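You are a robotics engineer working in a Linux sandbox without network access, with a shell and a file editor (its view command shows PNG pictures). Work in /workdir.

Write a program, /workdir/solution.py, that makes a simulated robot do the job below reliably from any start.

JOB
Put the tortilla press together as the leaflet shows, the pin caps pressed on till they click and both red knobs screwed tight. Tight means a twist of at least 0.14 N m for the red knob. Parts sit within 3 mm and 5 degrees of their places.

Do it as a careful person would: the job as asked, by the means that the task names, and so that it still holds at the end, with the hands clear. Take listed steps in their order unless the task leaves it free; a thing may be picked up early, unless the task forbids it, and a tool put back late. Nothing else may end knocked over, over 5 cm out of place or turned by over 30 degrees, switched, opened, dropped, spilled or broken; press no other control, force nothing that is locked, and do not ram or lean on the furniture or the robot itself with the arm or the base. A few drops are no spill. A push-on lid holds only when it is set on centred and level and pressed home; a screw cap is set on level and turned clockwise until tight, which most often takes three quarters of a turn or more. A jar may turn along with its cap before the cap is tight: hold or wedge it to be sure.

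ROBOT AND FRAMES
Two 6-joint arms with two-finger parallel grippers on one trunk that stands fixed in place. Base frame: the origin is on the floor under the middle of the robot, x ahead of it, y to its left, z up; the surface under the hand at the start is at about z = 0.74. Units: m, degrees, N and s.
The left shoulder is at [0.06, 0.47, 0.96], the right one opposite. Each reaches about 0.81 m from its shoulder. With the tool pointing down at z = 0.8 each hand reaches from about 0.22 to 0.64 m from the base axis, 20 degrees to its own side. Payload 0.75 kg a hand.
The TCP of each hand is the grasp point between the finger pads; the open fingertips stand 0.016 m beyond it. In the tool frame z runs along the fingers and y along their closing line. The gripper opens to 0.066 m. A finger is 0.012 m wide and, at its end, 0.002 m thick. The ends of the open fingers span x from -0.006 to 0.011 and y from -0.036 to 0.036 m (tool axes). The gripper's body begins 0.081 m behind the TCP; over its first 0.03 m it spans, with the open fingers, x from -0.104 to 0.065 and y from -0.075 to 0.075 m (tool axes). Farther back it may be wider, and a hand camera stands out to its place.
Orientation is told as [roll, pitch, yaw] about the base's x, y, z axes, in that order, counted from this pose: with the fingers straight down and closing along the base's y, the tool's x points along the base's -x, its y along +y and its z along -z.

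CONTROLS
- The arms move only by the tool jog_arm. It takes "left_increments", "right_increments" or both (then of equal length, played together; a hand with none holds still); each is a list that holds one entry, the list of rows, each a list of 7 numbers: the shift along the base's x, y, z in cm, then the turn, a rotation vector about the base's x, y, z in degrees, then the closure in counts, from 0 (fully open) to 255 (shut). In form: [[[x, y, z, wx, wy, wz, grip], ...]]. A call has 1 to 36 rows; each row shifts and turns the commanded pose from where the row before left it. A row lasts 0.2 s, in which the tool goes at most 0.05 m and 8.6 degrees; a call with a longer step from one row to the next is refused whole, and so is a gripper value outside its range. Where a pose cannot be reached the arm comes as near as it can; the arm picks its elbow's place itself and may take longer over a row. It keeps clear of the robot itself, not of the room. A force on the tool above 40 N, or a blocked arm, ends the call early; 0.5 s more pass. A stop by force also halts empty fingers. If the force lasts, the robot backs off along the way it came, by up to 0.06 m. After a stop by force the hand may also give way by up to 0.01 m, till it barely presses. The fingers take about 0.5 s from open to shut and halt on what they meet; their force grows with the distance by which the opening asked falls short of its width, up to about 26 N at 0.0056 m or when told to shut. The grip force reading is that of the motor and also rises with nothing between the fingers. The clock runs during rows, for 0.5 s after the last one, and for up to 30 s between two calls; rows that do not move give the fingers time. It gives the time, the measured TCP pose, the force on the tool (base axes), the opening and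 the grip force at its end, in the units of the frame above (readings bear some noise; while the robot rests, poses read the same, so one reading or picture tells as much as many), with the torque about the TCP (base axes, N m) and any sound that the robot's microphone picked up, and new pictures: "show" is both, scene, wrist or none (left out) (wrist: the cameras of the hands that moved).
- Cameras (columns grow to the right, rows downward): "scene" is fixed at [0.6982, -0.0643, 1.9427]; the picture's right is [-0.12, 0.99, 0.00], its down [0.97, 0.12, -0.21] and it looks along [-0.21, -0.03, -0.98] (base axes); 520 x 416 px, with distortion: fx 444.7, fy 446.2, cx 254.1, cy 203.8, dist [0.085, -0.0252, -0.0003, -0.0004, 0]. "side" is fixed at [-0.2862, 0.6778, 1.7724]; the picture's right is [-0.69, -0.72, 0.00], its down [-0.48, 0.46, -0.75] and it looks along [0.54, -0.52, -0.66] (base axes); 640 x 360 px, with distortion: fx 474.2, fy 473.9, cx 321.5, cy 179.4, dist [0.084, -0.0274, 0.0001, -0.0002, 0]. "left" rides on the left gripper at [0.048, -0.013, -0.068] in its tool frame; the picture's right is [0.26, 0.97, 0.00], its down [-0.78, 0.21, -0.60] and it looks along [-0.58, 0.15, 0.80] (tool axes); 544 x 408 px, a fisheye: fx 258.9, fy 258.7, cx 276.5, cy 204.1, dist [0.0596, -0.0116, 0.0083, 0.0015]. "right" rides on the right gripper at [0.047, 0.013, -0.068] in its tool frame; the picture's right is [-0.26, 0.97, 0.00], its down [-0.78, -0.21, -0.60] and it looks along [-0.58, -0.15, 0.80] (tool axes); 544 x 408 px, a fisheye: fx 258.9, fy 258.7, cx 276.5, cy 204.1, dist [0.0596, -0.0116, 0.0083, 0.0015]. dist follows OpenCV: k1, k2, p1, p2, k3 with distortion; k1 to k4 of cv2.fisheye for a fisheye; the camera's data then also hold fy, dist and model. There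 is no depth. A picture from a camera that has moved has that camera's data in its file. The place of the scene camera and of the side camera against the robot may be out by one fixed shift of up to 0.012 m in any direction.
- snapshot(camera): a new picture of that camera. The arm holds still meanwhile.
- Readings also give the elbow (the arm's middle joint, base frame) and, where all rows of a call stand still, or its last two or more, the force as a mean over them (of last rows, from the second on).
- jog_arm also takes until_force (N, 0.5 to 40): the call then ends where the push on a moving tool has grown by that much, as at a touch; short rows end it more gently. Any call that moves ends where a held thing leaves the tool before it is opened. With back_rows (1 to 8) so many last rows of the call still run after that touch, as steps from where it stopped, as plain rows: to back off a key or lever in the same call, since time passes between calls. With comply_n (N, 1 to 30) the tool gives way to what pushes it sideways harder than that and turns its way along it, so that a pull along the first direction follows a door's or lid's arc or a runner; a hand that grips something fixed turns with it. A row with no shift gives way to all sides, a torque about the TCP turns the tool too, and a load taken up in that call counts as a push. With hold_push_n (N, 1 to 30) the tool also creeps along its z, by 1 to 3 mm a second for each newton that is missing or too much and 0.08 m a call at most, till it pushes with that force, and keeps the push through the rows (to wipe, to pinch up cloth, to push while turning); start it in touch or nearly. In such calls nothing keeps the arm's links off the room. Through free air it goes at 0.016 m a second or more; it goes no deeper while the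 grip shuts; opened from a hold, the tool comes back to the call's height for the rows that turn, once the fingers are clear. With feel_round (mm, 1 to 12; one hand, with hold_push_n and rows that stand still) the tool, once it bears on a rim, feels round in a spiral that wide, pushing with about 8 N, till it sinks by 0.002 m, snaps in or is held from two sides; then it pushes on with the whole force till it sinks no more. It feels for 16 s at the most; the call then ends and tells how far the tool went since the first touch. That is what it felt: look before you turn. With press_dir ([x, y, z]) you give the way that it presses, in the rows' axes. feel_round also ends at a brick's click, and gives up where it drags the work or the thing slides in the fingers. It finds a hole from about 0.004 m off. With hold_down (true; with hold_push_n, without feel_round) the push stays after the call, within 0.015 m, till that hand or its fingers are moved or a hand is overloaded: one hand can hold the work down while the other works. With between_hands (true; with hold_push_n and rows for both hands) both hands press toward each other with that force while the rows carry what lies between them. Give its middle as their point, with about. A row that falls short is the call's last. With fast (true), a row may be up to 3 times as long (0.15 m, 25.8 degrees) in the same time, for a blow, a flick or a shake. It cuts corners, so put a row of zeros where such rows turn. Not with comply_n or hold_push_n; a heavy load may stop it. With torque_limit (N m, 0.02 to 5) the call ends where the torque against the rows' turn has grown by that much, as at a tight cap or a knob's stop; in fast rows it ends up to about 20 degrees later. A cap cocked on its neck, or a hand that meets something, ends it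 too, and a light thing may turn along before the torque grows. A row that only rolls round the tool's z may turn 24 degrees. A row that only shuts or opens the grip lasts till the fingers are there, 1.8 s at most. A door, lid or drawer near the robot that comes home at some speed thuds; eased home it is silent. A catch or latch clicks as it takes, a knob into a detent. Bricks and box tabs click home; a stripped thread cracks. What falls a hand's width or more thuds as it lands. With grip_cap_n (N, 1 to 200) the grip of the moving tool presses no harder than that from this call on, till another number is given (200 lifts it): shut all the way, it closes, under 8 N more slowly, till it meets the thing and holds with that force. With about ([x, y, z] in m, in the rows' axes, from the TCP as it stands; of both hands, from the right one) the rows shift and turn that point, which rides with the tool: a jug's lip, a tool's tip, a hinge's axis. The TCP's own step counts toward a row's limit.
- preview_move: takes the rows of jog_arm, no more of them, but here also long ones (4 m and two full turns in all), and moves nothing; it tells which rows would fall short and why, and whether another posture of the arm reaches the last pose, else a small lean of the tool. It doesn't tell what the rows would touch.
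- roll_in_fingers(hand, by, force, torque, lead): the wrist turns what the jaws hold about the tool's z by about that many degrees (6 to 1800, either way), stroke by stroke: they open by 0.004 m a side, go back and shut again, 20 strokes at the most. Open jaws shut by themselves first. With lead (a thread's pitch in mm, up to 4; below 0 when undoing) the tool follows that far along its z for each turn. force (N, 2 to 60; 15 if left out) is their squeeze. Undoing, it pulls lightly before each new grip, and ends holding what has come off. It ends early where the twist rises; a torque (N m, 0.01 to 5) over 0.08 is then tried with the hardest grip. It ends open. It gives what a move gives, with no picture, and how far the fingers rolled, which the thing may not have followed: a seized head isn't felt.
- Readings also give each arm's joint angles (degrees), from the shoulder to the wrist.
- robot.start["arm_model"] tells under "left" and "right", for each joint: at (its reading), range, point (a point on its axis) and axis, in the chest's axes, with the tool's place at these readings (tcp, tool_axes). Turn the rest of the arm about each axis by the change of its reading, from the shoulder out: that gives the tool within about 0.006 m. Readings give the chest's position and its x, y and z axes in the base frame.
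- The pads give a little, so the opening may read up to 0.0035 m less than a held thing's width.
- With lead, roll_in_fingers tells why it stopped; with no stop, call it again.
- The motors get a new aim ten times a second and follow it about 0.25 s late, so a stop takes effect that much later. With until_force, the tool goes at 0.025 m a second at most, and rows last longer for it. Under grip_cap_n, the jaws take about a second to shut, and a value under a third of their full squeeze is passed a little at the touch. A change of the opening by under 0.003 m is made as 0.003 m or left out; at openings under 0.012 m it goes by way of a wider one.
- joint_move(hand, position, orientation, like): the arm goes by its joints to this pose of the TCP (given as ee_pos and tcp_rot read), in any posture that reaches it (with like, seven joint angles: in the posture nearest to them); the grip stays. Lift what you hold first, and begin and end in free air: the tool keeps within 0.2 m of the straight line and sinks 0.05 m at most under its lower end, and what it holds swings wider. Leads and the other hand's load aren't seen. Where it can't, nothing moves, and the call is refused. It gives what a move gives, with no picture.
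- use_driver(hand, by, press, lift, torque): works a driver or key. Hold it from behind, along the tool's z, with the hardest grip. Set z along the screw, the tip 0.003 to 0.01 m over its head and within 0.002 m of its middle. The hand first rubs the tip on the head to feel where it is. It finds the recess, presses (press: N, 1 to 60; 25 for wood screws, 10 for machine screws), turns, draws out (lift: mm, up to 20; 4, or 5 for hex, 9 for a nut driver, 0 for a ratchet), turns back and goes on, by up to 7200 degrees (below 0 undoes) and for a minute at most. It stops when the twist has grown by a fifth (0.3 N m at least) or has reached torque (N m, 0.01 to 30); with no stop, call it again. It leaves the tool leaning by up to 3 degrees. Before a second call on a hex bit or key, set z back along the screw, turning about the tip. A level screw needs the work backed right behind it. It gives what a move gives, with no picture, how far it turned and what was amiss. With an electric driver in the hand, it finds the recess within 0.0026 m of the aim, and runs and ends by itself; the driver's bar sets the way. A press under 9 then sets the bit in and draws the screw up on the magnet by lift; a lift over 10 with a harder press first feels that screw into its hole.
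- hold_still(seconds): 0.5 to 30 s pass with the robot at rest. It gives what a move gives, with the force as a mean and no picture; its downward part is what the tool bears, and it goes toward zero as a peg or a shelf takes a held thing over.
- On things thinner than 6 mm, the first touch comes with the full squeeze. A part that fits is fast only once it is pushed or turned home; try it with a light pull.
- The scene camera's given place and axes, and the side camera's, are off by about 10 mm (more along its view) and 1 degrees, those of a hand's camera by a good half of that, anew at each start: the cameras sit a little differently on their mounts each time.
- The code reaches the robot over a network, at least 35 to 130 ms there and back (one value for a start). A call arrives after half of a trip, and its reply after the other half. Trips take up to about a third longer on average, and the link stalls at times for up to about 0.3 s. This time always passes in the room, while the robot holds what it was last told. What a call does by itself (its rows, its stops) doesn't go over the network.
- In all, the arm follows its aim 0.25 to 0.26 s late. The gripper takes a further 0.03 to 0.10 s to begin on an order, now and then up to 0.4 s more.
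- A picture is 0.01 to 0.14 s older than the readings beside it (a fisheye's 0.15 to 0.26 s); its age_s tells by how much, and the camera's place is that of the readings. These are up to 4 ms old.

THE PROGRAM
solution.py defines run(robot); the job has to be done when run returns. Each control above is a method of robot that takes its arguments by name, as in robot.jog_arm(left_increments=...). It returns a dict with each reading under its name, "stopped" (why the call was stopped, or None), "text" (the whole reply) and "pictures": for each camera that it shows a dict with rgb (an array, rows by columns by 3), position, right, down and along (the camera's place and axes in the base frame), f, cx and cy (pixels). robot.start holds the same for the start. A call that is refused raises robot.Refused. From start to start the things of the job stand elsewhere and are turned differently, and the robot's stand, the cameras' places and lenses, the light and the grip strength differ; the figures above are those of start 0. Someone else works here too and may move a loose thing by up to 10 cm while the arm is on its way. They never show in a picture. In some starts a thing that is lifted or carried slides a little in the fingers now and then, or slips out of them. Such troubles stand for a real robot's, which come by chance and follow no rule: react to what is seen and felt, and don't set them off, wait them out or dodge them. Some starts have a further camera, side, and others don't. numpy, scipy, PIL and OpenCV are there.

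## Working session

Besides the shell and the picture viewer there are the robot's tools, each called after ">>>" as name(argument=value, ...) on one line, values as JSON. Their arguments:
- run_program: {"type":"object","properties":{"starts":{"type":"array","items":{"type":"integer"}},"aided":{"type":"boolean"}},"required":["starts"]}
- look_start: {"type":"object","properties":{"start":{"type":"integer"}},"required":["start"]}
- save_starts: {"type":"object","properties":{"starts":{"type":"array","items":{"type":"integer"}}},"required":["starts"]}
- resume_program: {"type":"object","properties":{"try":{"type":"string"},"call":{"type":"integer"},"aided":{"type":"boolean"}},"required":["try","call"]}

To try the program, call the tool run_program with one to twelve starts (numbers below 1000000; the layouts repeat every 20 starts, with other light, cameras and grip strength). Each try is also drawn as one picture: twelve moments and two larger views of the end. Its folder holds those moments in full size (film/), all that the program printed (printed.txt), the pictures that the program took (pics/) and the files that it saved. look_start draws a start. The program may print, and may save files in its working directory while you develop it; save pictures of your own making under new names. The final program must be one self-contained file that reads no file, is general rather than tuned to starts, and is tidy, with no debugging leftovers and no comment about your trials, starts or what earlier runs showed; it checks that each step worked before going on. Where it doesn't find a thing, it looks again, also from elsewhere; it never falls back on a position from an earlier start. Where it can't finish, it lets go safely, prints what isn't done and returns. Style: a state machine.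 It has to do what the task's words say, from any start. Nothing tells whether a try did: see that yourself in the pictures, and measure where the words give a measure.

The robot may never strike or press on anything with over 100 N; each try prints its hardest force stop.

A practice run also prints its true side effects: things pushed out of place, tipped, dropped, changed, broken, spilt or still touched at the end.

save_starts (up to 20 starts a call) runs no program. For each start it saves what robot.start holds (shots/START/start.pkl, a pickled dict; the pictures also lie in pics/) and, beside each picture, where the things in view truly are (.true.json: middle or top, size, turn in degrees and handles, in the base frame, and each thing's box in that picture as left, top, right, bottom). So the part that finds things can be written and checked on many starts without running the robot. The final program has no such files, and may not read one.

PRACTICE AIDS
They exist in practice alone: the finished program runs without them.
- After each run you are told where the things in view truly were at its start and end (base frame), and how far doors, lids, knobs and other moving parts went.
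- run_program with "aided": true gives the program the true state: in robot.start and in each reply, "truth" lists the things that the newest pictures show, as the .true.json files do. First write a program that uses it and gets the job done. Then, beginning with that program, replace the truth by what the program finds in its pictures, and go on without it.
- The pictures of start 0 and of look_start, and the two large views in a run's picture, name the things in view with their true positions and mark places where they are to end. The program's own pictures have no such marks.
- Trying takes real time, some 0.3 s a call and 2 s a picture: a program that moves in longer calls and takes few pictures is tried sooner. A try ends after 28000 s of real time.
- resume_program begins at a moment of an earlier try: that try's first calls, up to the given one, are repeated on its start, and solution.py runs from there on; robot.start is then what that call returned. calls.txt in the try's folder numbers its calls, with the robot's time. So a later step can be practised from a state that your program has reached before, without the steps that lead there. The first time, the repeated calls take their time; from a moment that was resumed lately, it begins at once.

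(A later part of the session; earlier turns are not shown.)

```bash
cd /workdir && ls -la . src && wc -l src/*.py && cat build.py
```

```text
.:
total 312
drwxr-xr-x  8 agent agent  4096 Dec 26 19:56 .
drwxr-xr-x 22 root  root   4096 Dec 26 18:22 ..
-rw-r--r--  1 agent agent  1963 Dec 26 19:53 a7.py
-rw-r--r--  1 agent agent   919 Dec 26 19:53 a7b.py
-rw-r--r--  1 agent agent   683 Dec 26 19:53 a7c.py
-rw-r--r--  1 agent agent   363 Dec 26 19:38 build.py
-rw-r--r--  1 agent agent   936 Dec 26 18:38 crop.py
-rw-r--r--  1 agent agent  2954 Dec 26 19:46 dev.py
-rw-r--r--  1 agent agent   890 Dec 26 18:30 e1.py
-rw-r--r--  1 agent agent  1810 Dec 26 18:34 e2.py
-rw-r--r--  1 agent agent  1796 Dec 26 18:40 e3.py
-rw-r--r--  1 agent agent  2586 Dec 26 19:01 e4.py
-rw-r--r--  1 agent agent  1408 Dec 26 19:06 e5.py
-rw-r--r--  1 agent agent  1237 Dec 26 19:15 e6.py
-rw-r--r--  1 agent agent  1681 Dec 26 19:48 e7.py
-rw-r--r--  1 agent agent   944 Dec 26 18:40 ex_base.py
-rw-r--r--  1 agent agent   559 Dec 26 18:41 ex_log.py
-rw-r--r--  1 agent agent  1490 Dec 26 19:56 fk.py
-rw-r--r--  1 agent agent  1032 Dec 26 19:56 fk2.py
-rw-r--r--  1 agent agent   834 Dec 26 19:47 jl.py
-rw-r--r--  1 agent agent  3413 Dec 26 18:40 kin.py
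-rw-r--r--  1 agent agent 47750 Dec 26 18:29 layouts.json
-rw-r--r--  1 agent agent   387 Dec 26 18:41 mock0.py
-rw-r--r--  1 agent agent   581 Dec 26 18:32 mont.py
-rw-r--r--  1 agent agent   412 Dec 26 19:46 ov.py
drwxr-xr-x  2 agent agent  4096 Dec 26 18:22 pics
drwxr-xr-x 23 agent agent  4096 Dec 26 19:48 runs
drwxr-xr-x 22 agent agent  4096 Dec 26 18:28 shots
-rw-r--r--  1 agent agent 71965 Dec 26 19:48 solution.py
drwxr-xr-x  2 agent agent  4096 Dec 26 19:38 src
drwxr-xr-x  3 agent agent  4096 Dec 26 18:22 start0
-rw-r--r--  1 agent agent  1085 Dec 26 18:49 t1.py
-rw-r--r--  1 agent agent  2116 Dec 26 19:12 t10.py
-rw-r--r--  1 agent agent  1715 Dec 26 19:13 t11.py
-rw-r--r--  1 agent agent  1466 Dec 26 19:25 t12.py
-rw-r--r--  1 agent agent   924 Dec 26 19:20 t13.py
-rw-r--r--  1 agent agent   688 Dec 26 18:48 t2.py
-rw-r--r--  1 agent agent   681 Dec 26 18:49 t3.py
-rw-r--r--  1 agent agent  2200 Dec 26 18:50 t4.py
-rw-r--r--  1 agent agent  1126 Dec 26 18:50 t5.py
-rw-r--r--  1 agent agent  2230 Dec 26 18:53 t6.py
-rw-r--r--  1 agent agent  1255 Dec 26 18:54 t7.py
-rw-r--r--  1 agent agent   587 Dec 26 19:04 t8.py
-rw-r--r--  1 agent agent   975 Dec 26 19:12 t9.py
-rw-r--r--  1 agent agent   922 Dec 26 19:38 tp1.py
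drwxr-xr-x  2 agent agent  4096 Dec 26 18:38 v
-rw-r--r--  1 agent agent  7139 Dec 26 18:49 vis0.py

src:
total 132
drwxr-xr-x 2 agent agent  4096 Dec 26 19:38 .
drwxr-xr-x 8 agent agent  4096 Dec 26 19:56 ..
-rw-r--r-- 1 agent agent  5571 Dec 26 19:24 a_geom.py
-rw-r--r-- 1 agent agent 10825 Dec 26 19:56 b_shapes.py
-rw-r--r-- 1 agent agent 14815 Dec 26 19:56 c_vision.py
-rw-r--r-- 1 agent agent 11892 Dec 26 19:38 d_world.py
-rw-r--r-- 1 agent agent  4803 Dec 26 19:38 dev_log.py
-rw-r--r-- 1 agent agent 10009 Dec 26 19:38 e_search.py
-rw-r--r-- 1 agent agent 12823 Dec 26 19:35 f_motion.py
-rw-r--r-- 1 agent agent 13463 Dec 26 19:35 g_plan.py
-rw-r--r-- 1 agent agent  8827 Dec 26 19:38 h_skills.py
-rw-r--r-- 1 agent agent  2177 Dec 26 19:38 i_mount.py
-rw-r--r-- 1 agent agent  6248 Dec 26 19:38 j_job.py
   162 src/a_geom.py
   203 src/b_shapes.py
   267 src/c_vision.py
   255 src/d_world.py
    85 src/dev_log.py
   199 src/e_search.py
   277 src/f_motion.py
   255 src/g_plan.py
   185 src/h_skills.py
    38 src/i_mount.py
   136 src/j_job.py
  2062 total
import glob,sys
final='final' in sys.argv
s=''.join(open(f).read() for f in sorted(glob.glob('/workdir/src/[a-z]_*.py')))
if final: s=''.join(l for l in s.splitlines(True) if not l.rstrip().endswith('#D'))
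else: s+=open('/workdir/src/dev_log.py').read()
compile(s,'solution.py','exec');open('/workdir/solution.py','w').write(s);print(len(s.splitlines()),'lines')
```

```bash
cd /workdir && cat src/a_geom.py src/b_shapes.py
```

```text
import itertools
import math

import cv2
import numpy as np
from scipy.spatial import ConvexHull
from scipy.spatial.transform import Rotation

# ---------------------------------------------------------------- geometry

TABLE = 0.74
X, Y, Z = np.eye(3)
TOOL_DOWN = np.diag([-1.0, 1.0, -1.0])
norm = np.linalg.norm


def unit(v):
    return v / (norm(v, axis=-1, keepdims=True) + 1e-12)


def rot(vec):
    """Rotation matrix of a rotation vector in radians."""
    return cv2.Rodrigues(np.asarray(vec, float))[0]


def turn(axis, degrees):
    return rot(axis * math.radians(degrees))


def rotvec(R):
    return Rotation.from_matrix(R).as_rotvec()


def frame(p=(0, 0, 0), R=None):
    T = np.eye(4)
    T[:3, 3] = p
    if R is not None:
        T[:3, :3] = R
    return T


def flat(x, y, yaw, z=TABLE):
    return frame((x, y, z), turn(Z, yaw))


def inv(T):
    return frame(-T[:3, :3].T @ T[:3, 3], T[:3, :3].T)


def apply(T, points):
    return np.asarray(points, float) @ T[:3, :3].T + T[:3, 3]


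def shifted(T, d):
    return frame(T[:3, 3] + d, T[:3, :3])


def nudged(T, twist):
    """T shifted by twist[:3] and turned about its own origin by twist[3:]."""
    return frame(T[:3, 3] + twist[:3], rot(twist[3:]) @ T[:3, :3])


def turned(T, axis, degrees, centre):
    """T turned about the line through `centre` along `axis`."""
    R = turn(axis, degrees)
    return frame(centre - R @ centre, R) @ T


def twist_to(A, B):
    return np.r_[B[:3, 3] - A[:3, 3], rotvec(B[:3, :3] @ A[:3, :3].T)]


def angle(A, B):
    return math.degrees(norm(twist_to(A, B)[3:]))


def heading(v):
    return math.degrees(math.atan2(v[1], v[0]))


def wrap(degrees, period=360.0):
    return (degrees + period / 2) % period - period / 2


def tool_axes(yaw, lean=0.0, side_lean=0.0):
    """Fingers down, then leaning toward the heading `yaw` and to the left of it."""
    return turn(Z, yaw) @ turn(X, side_lean) @ turn(Y, -lean) @ TOOL_DOWN


def spin(axis, angles):
    """Rotation matrices about the coordinate axis number `axis`, for any array of angles in radians."""
    R = np.zeros(np.shape(angles) + (3, 3))
    i, j = (axis + 1) % 3, (axis + 2) % 3
    R[..., axis, axis] = 1
    R[..., i, i] = R[..., j, j] = np.cos(angles)
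    R[..., j, i] = np.sin(angles)
    R[..., i, j] = -R[..., j, i]
    return R


class Chain:
    """Kinematics of one arm: waist, shoulder, elbow and a spherical wrist. Takes arrays of postures, in radians."""

    LOW, HIGH = np.radians([-130, -70, 24, -160, 12, -165]), np.radians([130, 65, 160, 160, 118, 165])

    def __init__(self, model, chest):
        points = np.array(model["point"])[[0, 1, 3, 4, 5, 6]] + chest
        mirror = np.sign(model["axis"][0][2])
        self.signs = np.array([mirror, 1, 1, mirror, 1, mirror])
        self.shoulder = points[1]
        upper = points[2] - points[1]
        self.upper = norm(upper)
        reach = upper[:2] @ unit(points[4, :2] - points[1, :2])
        self.bend = math.atan2(reach, upper[2]) - math.radians(model["at"][1])
        self.fore = norm(points[4] - points[2])
        self.hand = norm(np.array(model["tcp"]) + chest - points[4])

    def read(self, angles, tool):
        """The posture that best agrees with the rounded readings of the joints and of the tool."""
        q = np.radians(np.array(angles)[[0, 1, 3, 4, 5, 6]]) * self.signs
        weights = np.array([6, 6, 6, 1, 1, 1])
        J = self.jacobian(q, tool[:3, 3]) * weights[:, None]
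        return q + np.linalg.solve(J.T @ J + np.eye(6), J.T @ (twist_to(self.pose(q), tool) * weights))

    def links(self, q):
        """Tool pose, elbow and wrist."""
        waist = spin(2, q[..., 0])
        elbow = self.shoulder + (waist @ spin(1, q[..., 1] + self.bend))[..., 2] * self.upper
        forearm = waist @ spin(1, q[..., 1] + q[..., 2])
        wrist = elbow + forearm[..., 2] * self.fore
        T = np.tile(np.eye(4), q.shape[:-1] + (1, 1))
        T[..., :3, :3] = forearm @ spin(2, q[..., 3]) @ spin(1, q[..., 4]) @ spin(2, q[..., 5])
        T[..., :3, 3] = wrist + T[..., :3, 2] * self.hand
        return T, elbow, wrist

    def pose(self, q):
        return self.links(q)[0]

    def jacobian(self, q, point):
        T, elbow, wrist = self.links(q)
        across, forearm = spin(2, q[0])[:, 1], unit(wrist - elbow)
        axes = np.array([Z, across, across, forearm, rot(forearm * q[3]) @ across, T[:3, 2]])
        arms = point - np.array([self.shoulder, self.shoulder, elbow, wrist, wrist, wrist])
        return np.vstack([np.cross(axes, arms).T, axes.T])

    def solve(self, T):
        """Joint angles with the elbow up; the elbow is straight where the pose is out of reach."""
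        w = T[..., :3, 3] - T[..., :3, 2] * self.hand - self.shoulder
        cos = np.clip((np.sum(w * w, -1) - self.upper ** 2 - self.fore ** 2) / (2 * self.upper * self.fore), -1, 1)
        knee = np.arccos(cos)
        rise = np.arctan2(self.fore * np.sin(knee), self.upper + self.fore * cos)
        q1, q3 = np.arctan2(w[..., 1], w[..., 0]), knee + self.bend
        q2 = np.arctan2(np.hypot(w[..., 0], w[..., 1]), w[..., 2]) - rise - self.bend
        W = np.swapaxes(spin(2, q1) @ spin(1, q2 + q3), -1, -2) @ T[..., :3, :3]
        return np.stack([q1, q2, q3, np.arctan2(W[..., 1, 2], W[..., 0, 2]), np.arccos(np.clip(W[..., 2, 2], -1, 1)),
                         np.arctan2(W[..., 2, 1], -W[..., 2, 0])], -1)

    def margin(self, q):
        """Degrees by which a posture stays inside the joint ranges in use."""
        return np.degrees(np.minimum(q - self.LOW, self.HIGH - q).min(-1))


# ---------------------------------------------------------------- shapes of the parts, in mm

WOOD, RED, GREEN, PAPER, OTHER, CLOTH = range(6)


def prism(outline, low, high, axis=2):
    return np.vstack([np.insert(np.array(outline, float), axis, h, axis=1) for h in (low, high)])


def block(low, high):
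    return np.array(list(itertools.product(*zip(low, high))), float)


def outline(left, right, low, high, below=0.0, above=0.0):
    """A rectangle with its lower and upper corners cut off."""
    lower = [(left, low + below), (left + below, low), (right - below, low), (right, low + below)]
    upper = [(right, high - above), (right - above, high), (left + above, high), (left, high - above)]
    return np.array(lower[:4 if below else 1] + ([] if below else lower[3:]) + (upper if above else upper[1:3]))


def board(profile, half_width, bevel=1.0):
    """A profile in the x-z plane, drawn out along y, with bevelled edges."""
    along = unit(np.roll(profile, -1, 0) - profile)
    inward = np.c_[-along[:, 1], along[:, 0]]
    before = np.roll(inward, 1, 0)
    inner = profile + bevel * (inward + before) / (1 + np.sum(inward * before, 1, keepdims=True))
    return np.vstack([prism(profile, bevel - half_width, half_width - bevel, 1),
                      prism(inner, -half_width, half_width, 1)])


def lathe(profile, axis, centre=(0, 0, 0), sides=24):
    """A solid of (position, radius) pairs around one axis."""
    a = (np.arange(sides) + 0.5) * 2 * math.pi / sides
    return np.vstack([np.insert(r * np.c_[np.cos(a), np.sin(a)], axis, h, axis=1) for h, r in profile]) + centre


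def spread(count):
    return (np.arange(count) * 0.618034 + 0.3) % 1


class Shape:
    """A union of convex pieces, with samples of its edges and of its surface."""

    def __init__(self, pieces, material=None, holes=(), boxes=None, step=1.0, skin=90):
        self.material, self.holes, self.step = material, holes, step / 1000
        self.pieces = [v / 1000 for v, _ in pieces]
        self.colours = [c for _, c in pieces]
        hulls = [ConvexHull(v) for v in self.pieces]
        self.planes = [h.equations[np.unique(h.equations.round(5), axis=0, return_index=True)[1]] for h in hulls]
        self.balls = np.array([self.ball(v) for v in self.pieces])
        self.bound = self.ball(np.vstack(self.pieces))
        spans = np.array(boxes) / 1000 if boxes else np.array([(v.min(0), v.max(0)) for v in self.pieces])
        self.boxes = [(s.mean(0), (s[1] - s[0]) / 2) for s in spans]
        self.boxed = boxes is not None or all(len(p) < 20 for p in self.planes) and material != "paper"
        if material:
            self.sample_edges(hulls, holes)
            self.sample_skin(hulls, skin)
            self.points = np.vstack([self.skin, self.P[self.rank < 150 / len(self.P)]])

    @staticmethod
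    def ball(points):
        centre = (points.min(0) + points.max(0)) / 2
        return np.r_[centre, norm(points - centre, axis=1).max()]

    def sample_edges(self, hulls, holes):
        rows = []
        for hull, colour in zip(hulls, self.colours):
            normals = hull.equations[:, :3]
            for i, k in itertools.product(range(len(normals)), range(3)):
                j = hull.neighbors[i, k]
                if j > i and normals[i] @ normals[j] < 0.9999:
                    a, b = hull.points[np.delete(hull.simplices[i], k)]
                    n = max(1, round(norm(b - a) / self.step))
                    same = np.r_[unit(b - a), normals[i], normals[j], colour]
                    rows.append(np.c_[np.linspace(a, b, 2 * n + 1)[1::2], np.tile(same, (n, 1))])
        E = np.vstack(rows)
        for one, two in ((slice(6, 9), slice(9, 12)), (slice(9, 12), slice(6, 9))):
            n1, n2 = E[:, one], E[:, two]
            onward = unit(n2 - n1 * np.sum(n1 * n2, 1, keepdims=True))
            E = E[~self.inside(E[:, :3] + 2e-4 * onward - 2e-5 * n1) & ~self.inside(E[:, :3] + 2e-4 * n1 - 2e-5 * onward)]
        solid = len(E)
        for centre, normal, radius, colour in holes:
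            ring = unit(lathe([(0, 1)], int(np.argmax(np.abs(normal))), sides=round(6.28e-3 * radius / self.step)))
            same = np.tile(np.r_[normal, normal, colour], (len(ring), 1))
            E = np.vstack([E, np.c_[(centre + ring * radius) / 1000, np.cross(normal, ring), same]])
        self.P, self.T, self.A, self.B = E[:, :3], E[:, 3:6], E[:, 6:9], E[:, 9:12]
        self.colour, self.rank = E[:, 12].astype(int), spread(len(E))
        self.mark = (np.arange(len(E)) >= solid) | (self.colour == OTHER)
        self.smooth = (np.sum(self.A * self.B, 1) > 0.8) & (np.arange(len(E)) < solid)

    def sample_skin(self, hulls, count):
        faces = np.vstack([h.points[h.simplices] for h in hulls])
        normals = np.vstack([h.equations[:, :3] for h in hulls])
        colours = np.concatenate([[c] * len(h.simplices) for h, c in zip(hulls, self.colours)])
        area = norm(np.cross(faces[:, 1] - faces[:, 0], faces[:, 2] - faces[:, 0]), axis=1) / 2
        rng = np.random.default_rng(0)
        pick = rng.choice(len(area), 20 * count, p=area / area.sum())
        points = np.einsum("ij,ijk->ik", rng.dirichlet(np.ones(3), len(pick)), faces[pick])
        outer = ~self.inside(points + 1e-4 * normals[pick])
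        points, pick = points[outer], pick[outer]
        both, chosen, gap = np.c_[points, normals[pick] * 0.15 * self.bound[3]], [], np.inf
        for _ in range(count):
            chosen.append(np.argmax(gap))
            gap = np.minimum(gap, norm(both - both[chosen[-1]], axis=1))
        owner = np.argmin(norm(both[:, None] - both[chosen], axis=2), 1)
        share = np.bincount(owner, minlength=count) * area.sum() / len(outer)
        self.skin, self.skin_colour = points[chosen], colours[pick[chosen]]
        self.skin_area = normals[pick[chosen]] * share[:, None]

    def inside(self, points):
        return np.any([(points @ p[:, :3].T + p[:, 3]).max(1) < 0 for p in self.planes], 0)

    def distance(self, points):
        """Signed distance of points from the shape, on the safe side."""
        if not self.boxed:
            return np.min([(points @ p[:, :3].T + p[:, 3]).max(1) for p in self.planes], 0)
        gaps = [np.abs(points - centre) - half for centre, half in self.boxes]
        return np.min([norm(np.maximum(g, 0), axis=1) + np.minimum(g.max(1), 0) for g in gaps], 0)

    def cast(self, origin, rays):
        """Distance along each unit ray to the shape; infinite where it misses."""
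        found = np.full(len(rays), np.inf)
        to = self.balls[:, :3] - origin
        ahead = rays @ to.T
        near = (np.sum(to * to, 1) - np.maximum(ahead, 0) ** 2 < self.balls[:, 3] ** 2)
        for k in np.flatnonzero(near.any(0)):
            planes, which = self.planes[k], np.flatnonzero(near[:, k])
            slope = rays[which] @ planes[:, :3].T
            t = -(planes[:, :3] @ origin + planes[:, 3]) / np.where(np.abs(slope) < 1e-12, 1e-12, slope)
            enter, leave = np.where(slope < 0, t, 0).max(1), np.where(slope < 0, np.inf, t).min(1)
            found[which] = np.minimum(found[which], np.where(np.maximum(enter, 0) < leave, enter, np.inf))
        return found


SLOT_X, SLOT_Y, BASE_TOP = 109.7, 26.5, 32.0
PLATE_STUD, LEVER_STUD = (-55, -56, 14), (120, 0, 26)


def base_shape():
    pieces, inner = [], 94.7
    for low, high, half, flare in ((0, 12, 10.6, 2), (12, BASE_TOP, 6.5, 3)):
        pieces.append(block((-inner, -90, low), (inner, 90, high)))
        a, b = SLOT_Y - half, SLOT_Y + half
        tongue = [(inner, a), (124, a), (130, a - flare), (inner, -a), (124, -a), (130, flare - a)]
        cheek = [(inner, b), (124, b), (130, b + flare), (130, 81.5), (121.5, 90), (inner, 90)]
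        pieces += [prism(np.array(tongue) * (sx, 1), low, high) for sx in (1, -1)]
        pieces += [prism(np.array(cheek) * s, low, high) for s in itertools.product((1, -1), repeat=2)]
    boxes = [((-inner, -90, 0), (inner, 90, BASE_TOP))]
    boxes += [((-130, a, 0), (130, b, BASE_TOP)) for a, b in ((-90, -33), (-20, 20), (33, 90))]
    return Shape([(v, WOOD) for v in pieces], "base", boxes=boxes, step=2, skin=220)


def bores(x, z, half_width):
    return [(np.array([x, s * half_width, z]), s * Y, 7.0, WOOD) for s in (1, -1)]


def stud(at):
    return lathe([(0, 2.5), (12, 2.5)], 2, at, 12), OTHER


def upright_shape(height):
    pieces = [board(outline(-15, 15, 0, 10), 10), board(outline(-15, 15, 10, 34), 6),
              board(outline(-15, 15, 34, height, above=7), 10)]
    return Shape([(v, WOOD) for v in pieces], "pale", bores(0, height - 18, 10), skin=140,
                 boxes=[((-15, -10, 0), (15, 10, height))])


def plate_shape():
    slab = prism(outline(-85, 85, -85, 85, 8, 8), 0, 14)
    rib = board(np.array([(-68, 14), (85, 14), (85, 46), (-62, 46), (-68, 40)], float), 15, 0.01)
    tongue = board(np.array([(85, 18), (119, 18), (125, 24), (125, 40), (119, 46), (85, 46)], float), 15, 0.01)
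    return Shape([(slab, WOOD), (rib, WOOD), (tongue, WOOD), stud(PLATE_STUD)], "plate", bores(110, 32, 15),
                 boxes=[(v.min(0), v.max(0)) for v in (slab, rib, tongue, stud(PLATE_STUD)[0])], step=1.5, skin=260)


OCTAGON = 11 / math.cos(math.pi / 8)
KNOB_PROFILE = [(0, 9.5), (14, 15.2), (19, 16.6), (26, 16.6), (31, 14.2), (36, 8.7)]
SHAPES = {
    "leaflet": Shape([(prism([(-97, 0), (55, 265), (97, 0)], -210, 210, 1), PAPER)], "paper", step=4, skin=200),
    "base": base_shape(),
    "plate": plate_shape(),
    "lever": Shape([(board(outline(-140.5, 140.5, 0, 26, 5, 5), 15), WOOD), stud(LEVER_STUD)], "pale",
                   bores(-126, 13, 15), step=1.5, skin=200),
    "rest": Shape([(block((-37.5, -55, 0), (37.5, 55, 16)), WOOD)], "rest", step=2,
                  boxes=[((-37.5, -55, 0), (37.5, 55, 22))]),
    "tall": upright_shape(110),
    "short": upright_shape(82),
    "pin": Shape([(lathe([(-6, 11), (6, 11)], 0), GREEN), (lathe([(6, 5), (90.5, 5), (93, 3)], 0), WOOD)], "pale"),
    "cap": Shape([(lathe([(-9, OCTAGON), (9, OCTAGON)], 0, sides=8), GREEN)], "green",
                 [(np.array([-9, 0, 0]), -X, 7.0, GREEN)], step=0.7, skin=70),
    "knob": Shape([(lathe(KNOB_PROFILE, 2), RED)], "red", skin=70),
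}

FINGER = [np.vstack([block((-0.5, 0.3, 18.5), (7.5, 2.7, 19)), block((-20, 4, -33), (19.5, 22.5, -32.5)),
                     block((-26, 7, -55), (18, 27, -49))]),
          lathe([(7, 10.5), (27, 10.5)], 1, (17.5, 0, -50.5), 12), block((-23, 7, -81), (20, 27, -55))]
FINGERS = [Shape([(v * (1, side, 1), OTHER) for v in FINGER]) for side in (1, -1)]
PALM = Shape([(block(*span), OTHER) for span in (
    ((-22, -76, -102), (20, 76, -76)), ((-40, -28, -225), (25, 28, -100)), ((-106, -30, -138), (-40, 30, -93)),
    ((20, -26, -95), (65, 26, -68)))])
LINK = Shape([(block((-30, -30, -25), (30, 30, 325)), OTHER)])
```

```bash
cd /workdir && cat src/f_motion.py
```

```text
# ---------------------------------------------------------------- moving the arms

FULL_OPENING = 0.066
STAND = Shape([(block((-400, -700, -50), (195, 700, 45)), OTHER)])
WALL_X, WALL_Y = 0.93, -0.625


class Trouble(Exception):
    """A step didn't work; the state machine takes stock and tries again."""


class Lost(Trouble):
    """A part isn't where it was taken to be."""


def finger_points():
    points = []
    for z in (16, 11, 5, -2, -10, -19, -29, -40, -50, -62, -75):
        back = 16 - z
        low, high = max(-3 - 0.36 * back, -27), min(7.5 + 0.25 * back, 21) + 7 * (-56 < z < -38)
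        points += itertools.product(np.linspace(low, high, 3), (0.07 * max(-z, 0), min(2.3 + 0.4 * back, 27)), [z])
    return np.array(points) / 1000


FINGER_POINTS = finger_points()
BODY_BALLS = np.array([(x, y, -89, 18) for x in (-9, 7) for y in range(-63, 64, 18)]
                      + [(-8, 0, z, 36) for z in range(-115, -210, -30)]
                      + [(x, y, -81, 18) for x in (32, 51) for y in (-12, 12)]
                      + [(x, y, z, 24) for x, z in ((-88, -113), (-82, -124), (-55, -122)) for y in (-12, 12)]) / 1000


def gripper_balls(opening):
    fingers = np.vstack([(FINGER_POINTS + Y * opening / 2) * (1, side, 1) for side in (1, -1)])
    return np.vstack([np.c_[fingers, np.zeros(len(fingers))], BODY_BALLS])


def carried(T, points):
    """Points in each of an array of frames."""
    return points @ T[..., :3, :3].swapaxes(-1, -2) + T[..., None, :3, 3]


class Obstacles:
    """Everything that one arm has to keep clear of."""

    def __init__(self, world, side, ignore=(), other_arm=True, extra=(), only=None):
        self.chain, other, self.walled = world.chains[side], SIDES[side == "left"], only is None
        hands = [world.hands[s] for s in ([side] if other_arm else SIDES)]
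        parts = [only] if only else [p for p in world.parts if p.known and p.parent not in hands and p not in ignore]
        self.solids = [(p.shape, p.pose()) for p in parts] + list(extra) + world.arm_shapes(other) * other_arm
        self.solids += [(STAND, frame(Z * TABLE))] * self.walled

    def of_points(self, points, radii=0.0, table=True):
        """Least clearance, up to 5 cm, in each row of an array of points."""
        gap = np.full(points.shape[:2], 0.09)
        if self.walled:
            gap = np.minimum(np.minimum(WALL_X - points[..., 0], points[..., 1] - WALL_Y), gap)
        if table:
            gap = np.minimum(gap, points[..., 2] - TABLE)
        low, high = points.min((0, 1)), points.max((0, 1))
        for shape, T in self.solids:
            centre, reach = apply(T, shape.bound[:3]), shape.bound[3] + 0.07
            if norm(centre - np.clip(centre, low, high)) < reach:
                apart = points - centre
                near = np.einsum("nmk,nmk->nm", apart, apart) < reach ** 2
                gap[near] = np.minimum(gap[near], shape.distance((points[near] - T[:3, 3]) @ T[:3, :3]))
        return np.minimum((gap - radii).min(1), 0.05)

    def of_arm(self, q, opening, load=None, table=True):
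        """Clearance of the arm in each of the postures, with the points of a load in the tool's frame."""
        T, elbow, wrist = self.chain.links(q)
        balls = gripper_balls(opening)
        if load is not None:
            balls = np.vstack([balls, np.c_[load, np.zeros(len(load))]])
        forearm = wrist[:, None] + np.linspace(0.12, 1, 7)[:, None] * (elbow - wrist)[:, None]
        return self.of_points(np.hstack([carried(T, balls[:, :3]), forearm]), np.r_[balls[:, 3], [0.036] * 7], table)


def eased(count):
    return (1 - np.cos(np.linspace(0, math.pi, count + 1)[1:])) / 2


class Arm:
    """Moves one arm in joint space, making up for the sag and the friction of its joints."""

    SAG = np.radians([0, 0.9, 0.35, 0, 0.15, -0.1])
    SLACK = np.radians([0.14, 0.6, 0.3, 0.15, 0.2, 0.15])

    def __init__(self, rig, side):
        self.rig, self.world, self.side = rig, rig.world, side
        self.chain, self.node, self.flange = (d[side] for d in (rig.world.chains, rig.world.hands, rig.world.flanges))
        self.sign = 1 if side == "left" else -1
        self.opening, self.held = FULL_OPENING, None
        self.home = frame((0.16, 0.3 * self.sign, 0.99), tool_axes(-35 * self.sign, 10))
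        self.restart(self.flange.q)

    def restart(self, aim):
        """The robot has set the commanded pose to this posture."""
        self.aim, self.meant, self.lag, self.play = aim, aim + self.SAG, self.SAG, np.zeros(6)

    def take_stock(self):
        """In free air, what the arm falls short by is its own lag."""
        self.meant = self.flange.q
        self.lag = self.meant - self.aim + self.SLACK * self.play

    def pose(self):
        return self.node.pose()

    def posture(self):
        return self.world.posture(self.side)

    def intended(self):
        return self.chain.pose(self.meant + self.flange.local) @ self.node.local

    def solve(self, T):
        return self.chain.solve(T @ inv(self.node.local))

    def width(self):
        return self.world.state[self.side][1]

    def load(self):
        return apply(self.held.local, self.held.shape.points) if self.held else None

    def row(self, twist=np.zeros(6)):
        closure = round(255 * (1 - min(self.opening / FULL_OPENING, 1)))
        return [float(v) for v in np.r_[twist[:3] * 100, np.degrees(twist[3:])]] + [closure]

    def rows(self, path):
        rows = []
        for q in np.array(path) - self.flange.local:
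            self.play = np.clip(self.play + (q - self.meant) / 6e-4, -1, 1)
            aim = q - self.lag + self.SLACK * self.play
            aim[2] = max(aim[2], self.chain.bend + 0.1)
            twist = twist_to(self.chain.pose(self.aim), self.chain.pose(aim))
            count = math.ceil(max(norm(twist[:3]) / 0.048, norm(twist[3:]) / 0.145, 1))
            rows += [self.row(twist / count)] * count
            self.aim, self.meant = aim, q
        return rows

    def follow(self, path, free=True, **options):
        self.rig.play({self: self.rows(path)}, free, **options)

    def straight(self, T, step=0.012):
        """Postures along the straight way from where the arm is meant to be to the pose T."""
        start = self.intended()
        twist = twist_to(start, T)
        count = math.ceil(max(1.5 * norm(twist[:3]) / step, norm(twist[3:]) / (6 * step), 1))
        path = self.solve(np.array([nudged(start, twist * u) for u in eased(count)]))
        jumps = np.diff(np.vstack([self.meant + self.flange.local, path]), axis=0)
        if self.chain.margin(path).min() < -6 or np.abs(jumps).max() > 0.8:
            raise Trouble(f"the {self.side} hand can't reach along its way")
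        return path

    def line(self, T, step=0.012, free=True, **options):
        self.follow(self.straight(T, step), free, **options)

    def error(self, T, point=np.zeros(3)):
        return norm(apply(T, point) - apply(self.pose(), point)) + 0.04 * norm(twist_to(self.pose(), T)[3:])

    def settle(self, T, tolerance=0.001, point=np.zeros(3), tries=4):
        """Correct until a point in the tool's frame is where the pose T puts it."""
        for _ in range(tries):
            if self.error(T, point) < tolerance:
                break
            if self.error(T, point) > 0.03:
                raise Trouble(f"the {self.side} hand is held up")
            self.line(T)
        note("settled", self.side, _, "%.1f" % (self.error(T, point) * 1000))  #D

    def between(self, a, b):
        """Postures along the straight way in joint space, at a pace that suits the load."""
        T = self.chain.pose(np.linspace(a, b, 6))
        moves = np.array([twist_to(A, B) for A, B in zip(T, T[1:])])
        pace = 0.8 if self.held else 1.0
        size = max(norm(moves[:, :3], axis=1).max() / 0.04, norm(moves[:, 3:], axis=1).max() / 0.13) * 5
        return a + eased(math.ceil(1.4 * max(size, np.abs(b - a).max() / 0.2) / pace) + 1)[:, None] * (b - a)

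    def raised(self, q, height):
        """A posture like q with the wrist at least that high, and drawn in where it wouldn't reach."""
        T = self.chain.pose(q)
        T[2, 3] = max(T[2, 3], TABLE + height)
        wrist = T[:3, 3] - T[:3, 2] * self.chain.hand - self.chain.shoulder
        longest = math.sqrt(max(0.595 ** 2 - wrist[2] ** 2, 0.01))
        T[:2, 3] -= wrist[:2] * max(0, 1 - longest / norm(wrist[:2]))
        return np.clip(self.chain.solve(T), self.chain.LOW, self.chain.HIGH)

    def route(self, goal, opening):
        """A way in joint space that keeps clear of everything, or None."""
        start, obstacles, load = self.posture(), Obstacles(self.world, self.side), self.load()
        ends = obstacles.of_arm(np.array([start, goal]), opening, load)
        ways = [[]] + [[self.raised(start, h), self.raised(goal, h)] for h in (0.1, 0.14, 0.18, 0.22, 0.26, 0.31)]
        for _ in range(40):
            height, noise = self.world.rng.uniform(0.12, 0.32), self.world.rng.normal(size=6) * 0.3
            ways.append([self.raised(q, height) for q in (start, (start + goal) / 2 + noise, goal)])
        for margin, vias in itertools.product((0.022, 0.008), ways):
            stops = [start, *vias, goal]
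            legs = [self.between(a, b) for a, b in zip(stops, stops[1:]) if np.abs(a - b).max() > 1e-3]
            path = np.vstack([[start], *legs, [goal]])
            probe = np.vstack([path, (path[1:] + path[:-1]) / 2])
            tips = self.chain.pose(probe)[:, :3, 3]
            needed = np.min([gap - 0.001 + 0.15 * np.maximum(norm(tips - tip, axis=1) - 0.02, 0)
                             for gap, tip in zip(ends, tips[[0, len(path) - 1]])], 0)
            if np.all(obstacles.of_arm(probe, opening, load) > np.minimum(needed, margin)):
                return path[1:]
        return None

    def travel(self, T, opening=None):
        """Go to the pose T by a clear way; an empty hand takes the given opening."""
        if opening is not None and not self.held:
            self.opening = opening
        path = self.route(self.solve(T), max(self.width(), self.opening))
        if path is None:
            raise Trouble(f"no clear way for the {self.side} hand")
        self.follow(path)

    def park(self):
        if self.error(self.home) > 0.03:
            self.travel(self.home, FULL_OPENING)

    def grip(self, opening):
        self.opening = opening
        self.rig.play({self: [self.row()] * 3}, free=False)


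class Rig:
    """The link to the robot: every call's readings and pictures go into the world."""

    def __init__(self, robot):
        self.robot, self.world, self.reply = robot, World(robot.start), robot.start
        self.arms = {s: Arm(self, s) for s in SIDES}
        self.heard = ""

    def call(self, name, **arguments):
        try:
            self.reply = getattr(self.robot, name)(**arguments)
        except self.robot.Refused as refusal:
            raise Trouble(f"the robot refused {name}: {refusal}")
        self.world.set_state(self.world.read_state(self.reply))
        self.heard += str(self.reply.get("sound") or "")
        return self.reply

    def play(self, rows, free=True, **options):
        """Play rows for one arm or both."""
        count = max(len(r) for r in rows.values())
        rows = {arm: r + [arm.row()] * (count - len(r)) for arm, r in rows.items()}
        for first in range(0, count, 36):
            batch = {arm.side + "_increments": [r[first:first + 36]] for arm, r in rows.items()}
            stopped = self.call("jog_arm", **batch, **options)["stopped"]
            if stopped:
                for arm in rows:
                    arm.restart(arm.flange.q)
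                    arm.take_stock()
                raise Trouble(stopped)
        if free:
            for arm in rows:
                arm.take_stock()

    def unfold(self):
        """Bring both arms home by their joints, which also makes their commanded poses known."""
        for arm in self.arms.values():
            angles = Rotation.from_matrix(arm.home[:3, :3] @ TOOL_DOWN).as_euler("xyz", degrees=True)
            self.call("joint_move", hand=arm.side, position=arm.home[:3, 3].tolist(), orientation=angles.tolist())
            arm.restart(arm.chain.solve(arm.home))
            arm.take_stock()

    def shoot(self, *cameras):
        """New pictures, taken with the arms at rest."""
        arms = [self.arms[c] for c in cameras if c in SIDES]
        found = {}
        if arms:
            self.play({arm: [arm.row()] for arm in arms}, free=False, show="wrist")
            found.update(self.reply["pictures"])
        for camera in cameras:
            if camera not in found:
                found.update(self.robot.snapshot(camera=camera)["pictures"])
        return [self.world.picture(camera, found[camera]) for camera in cameras]
```

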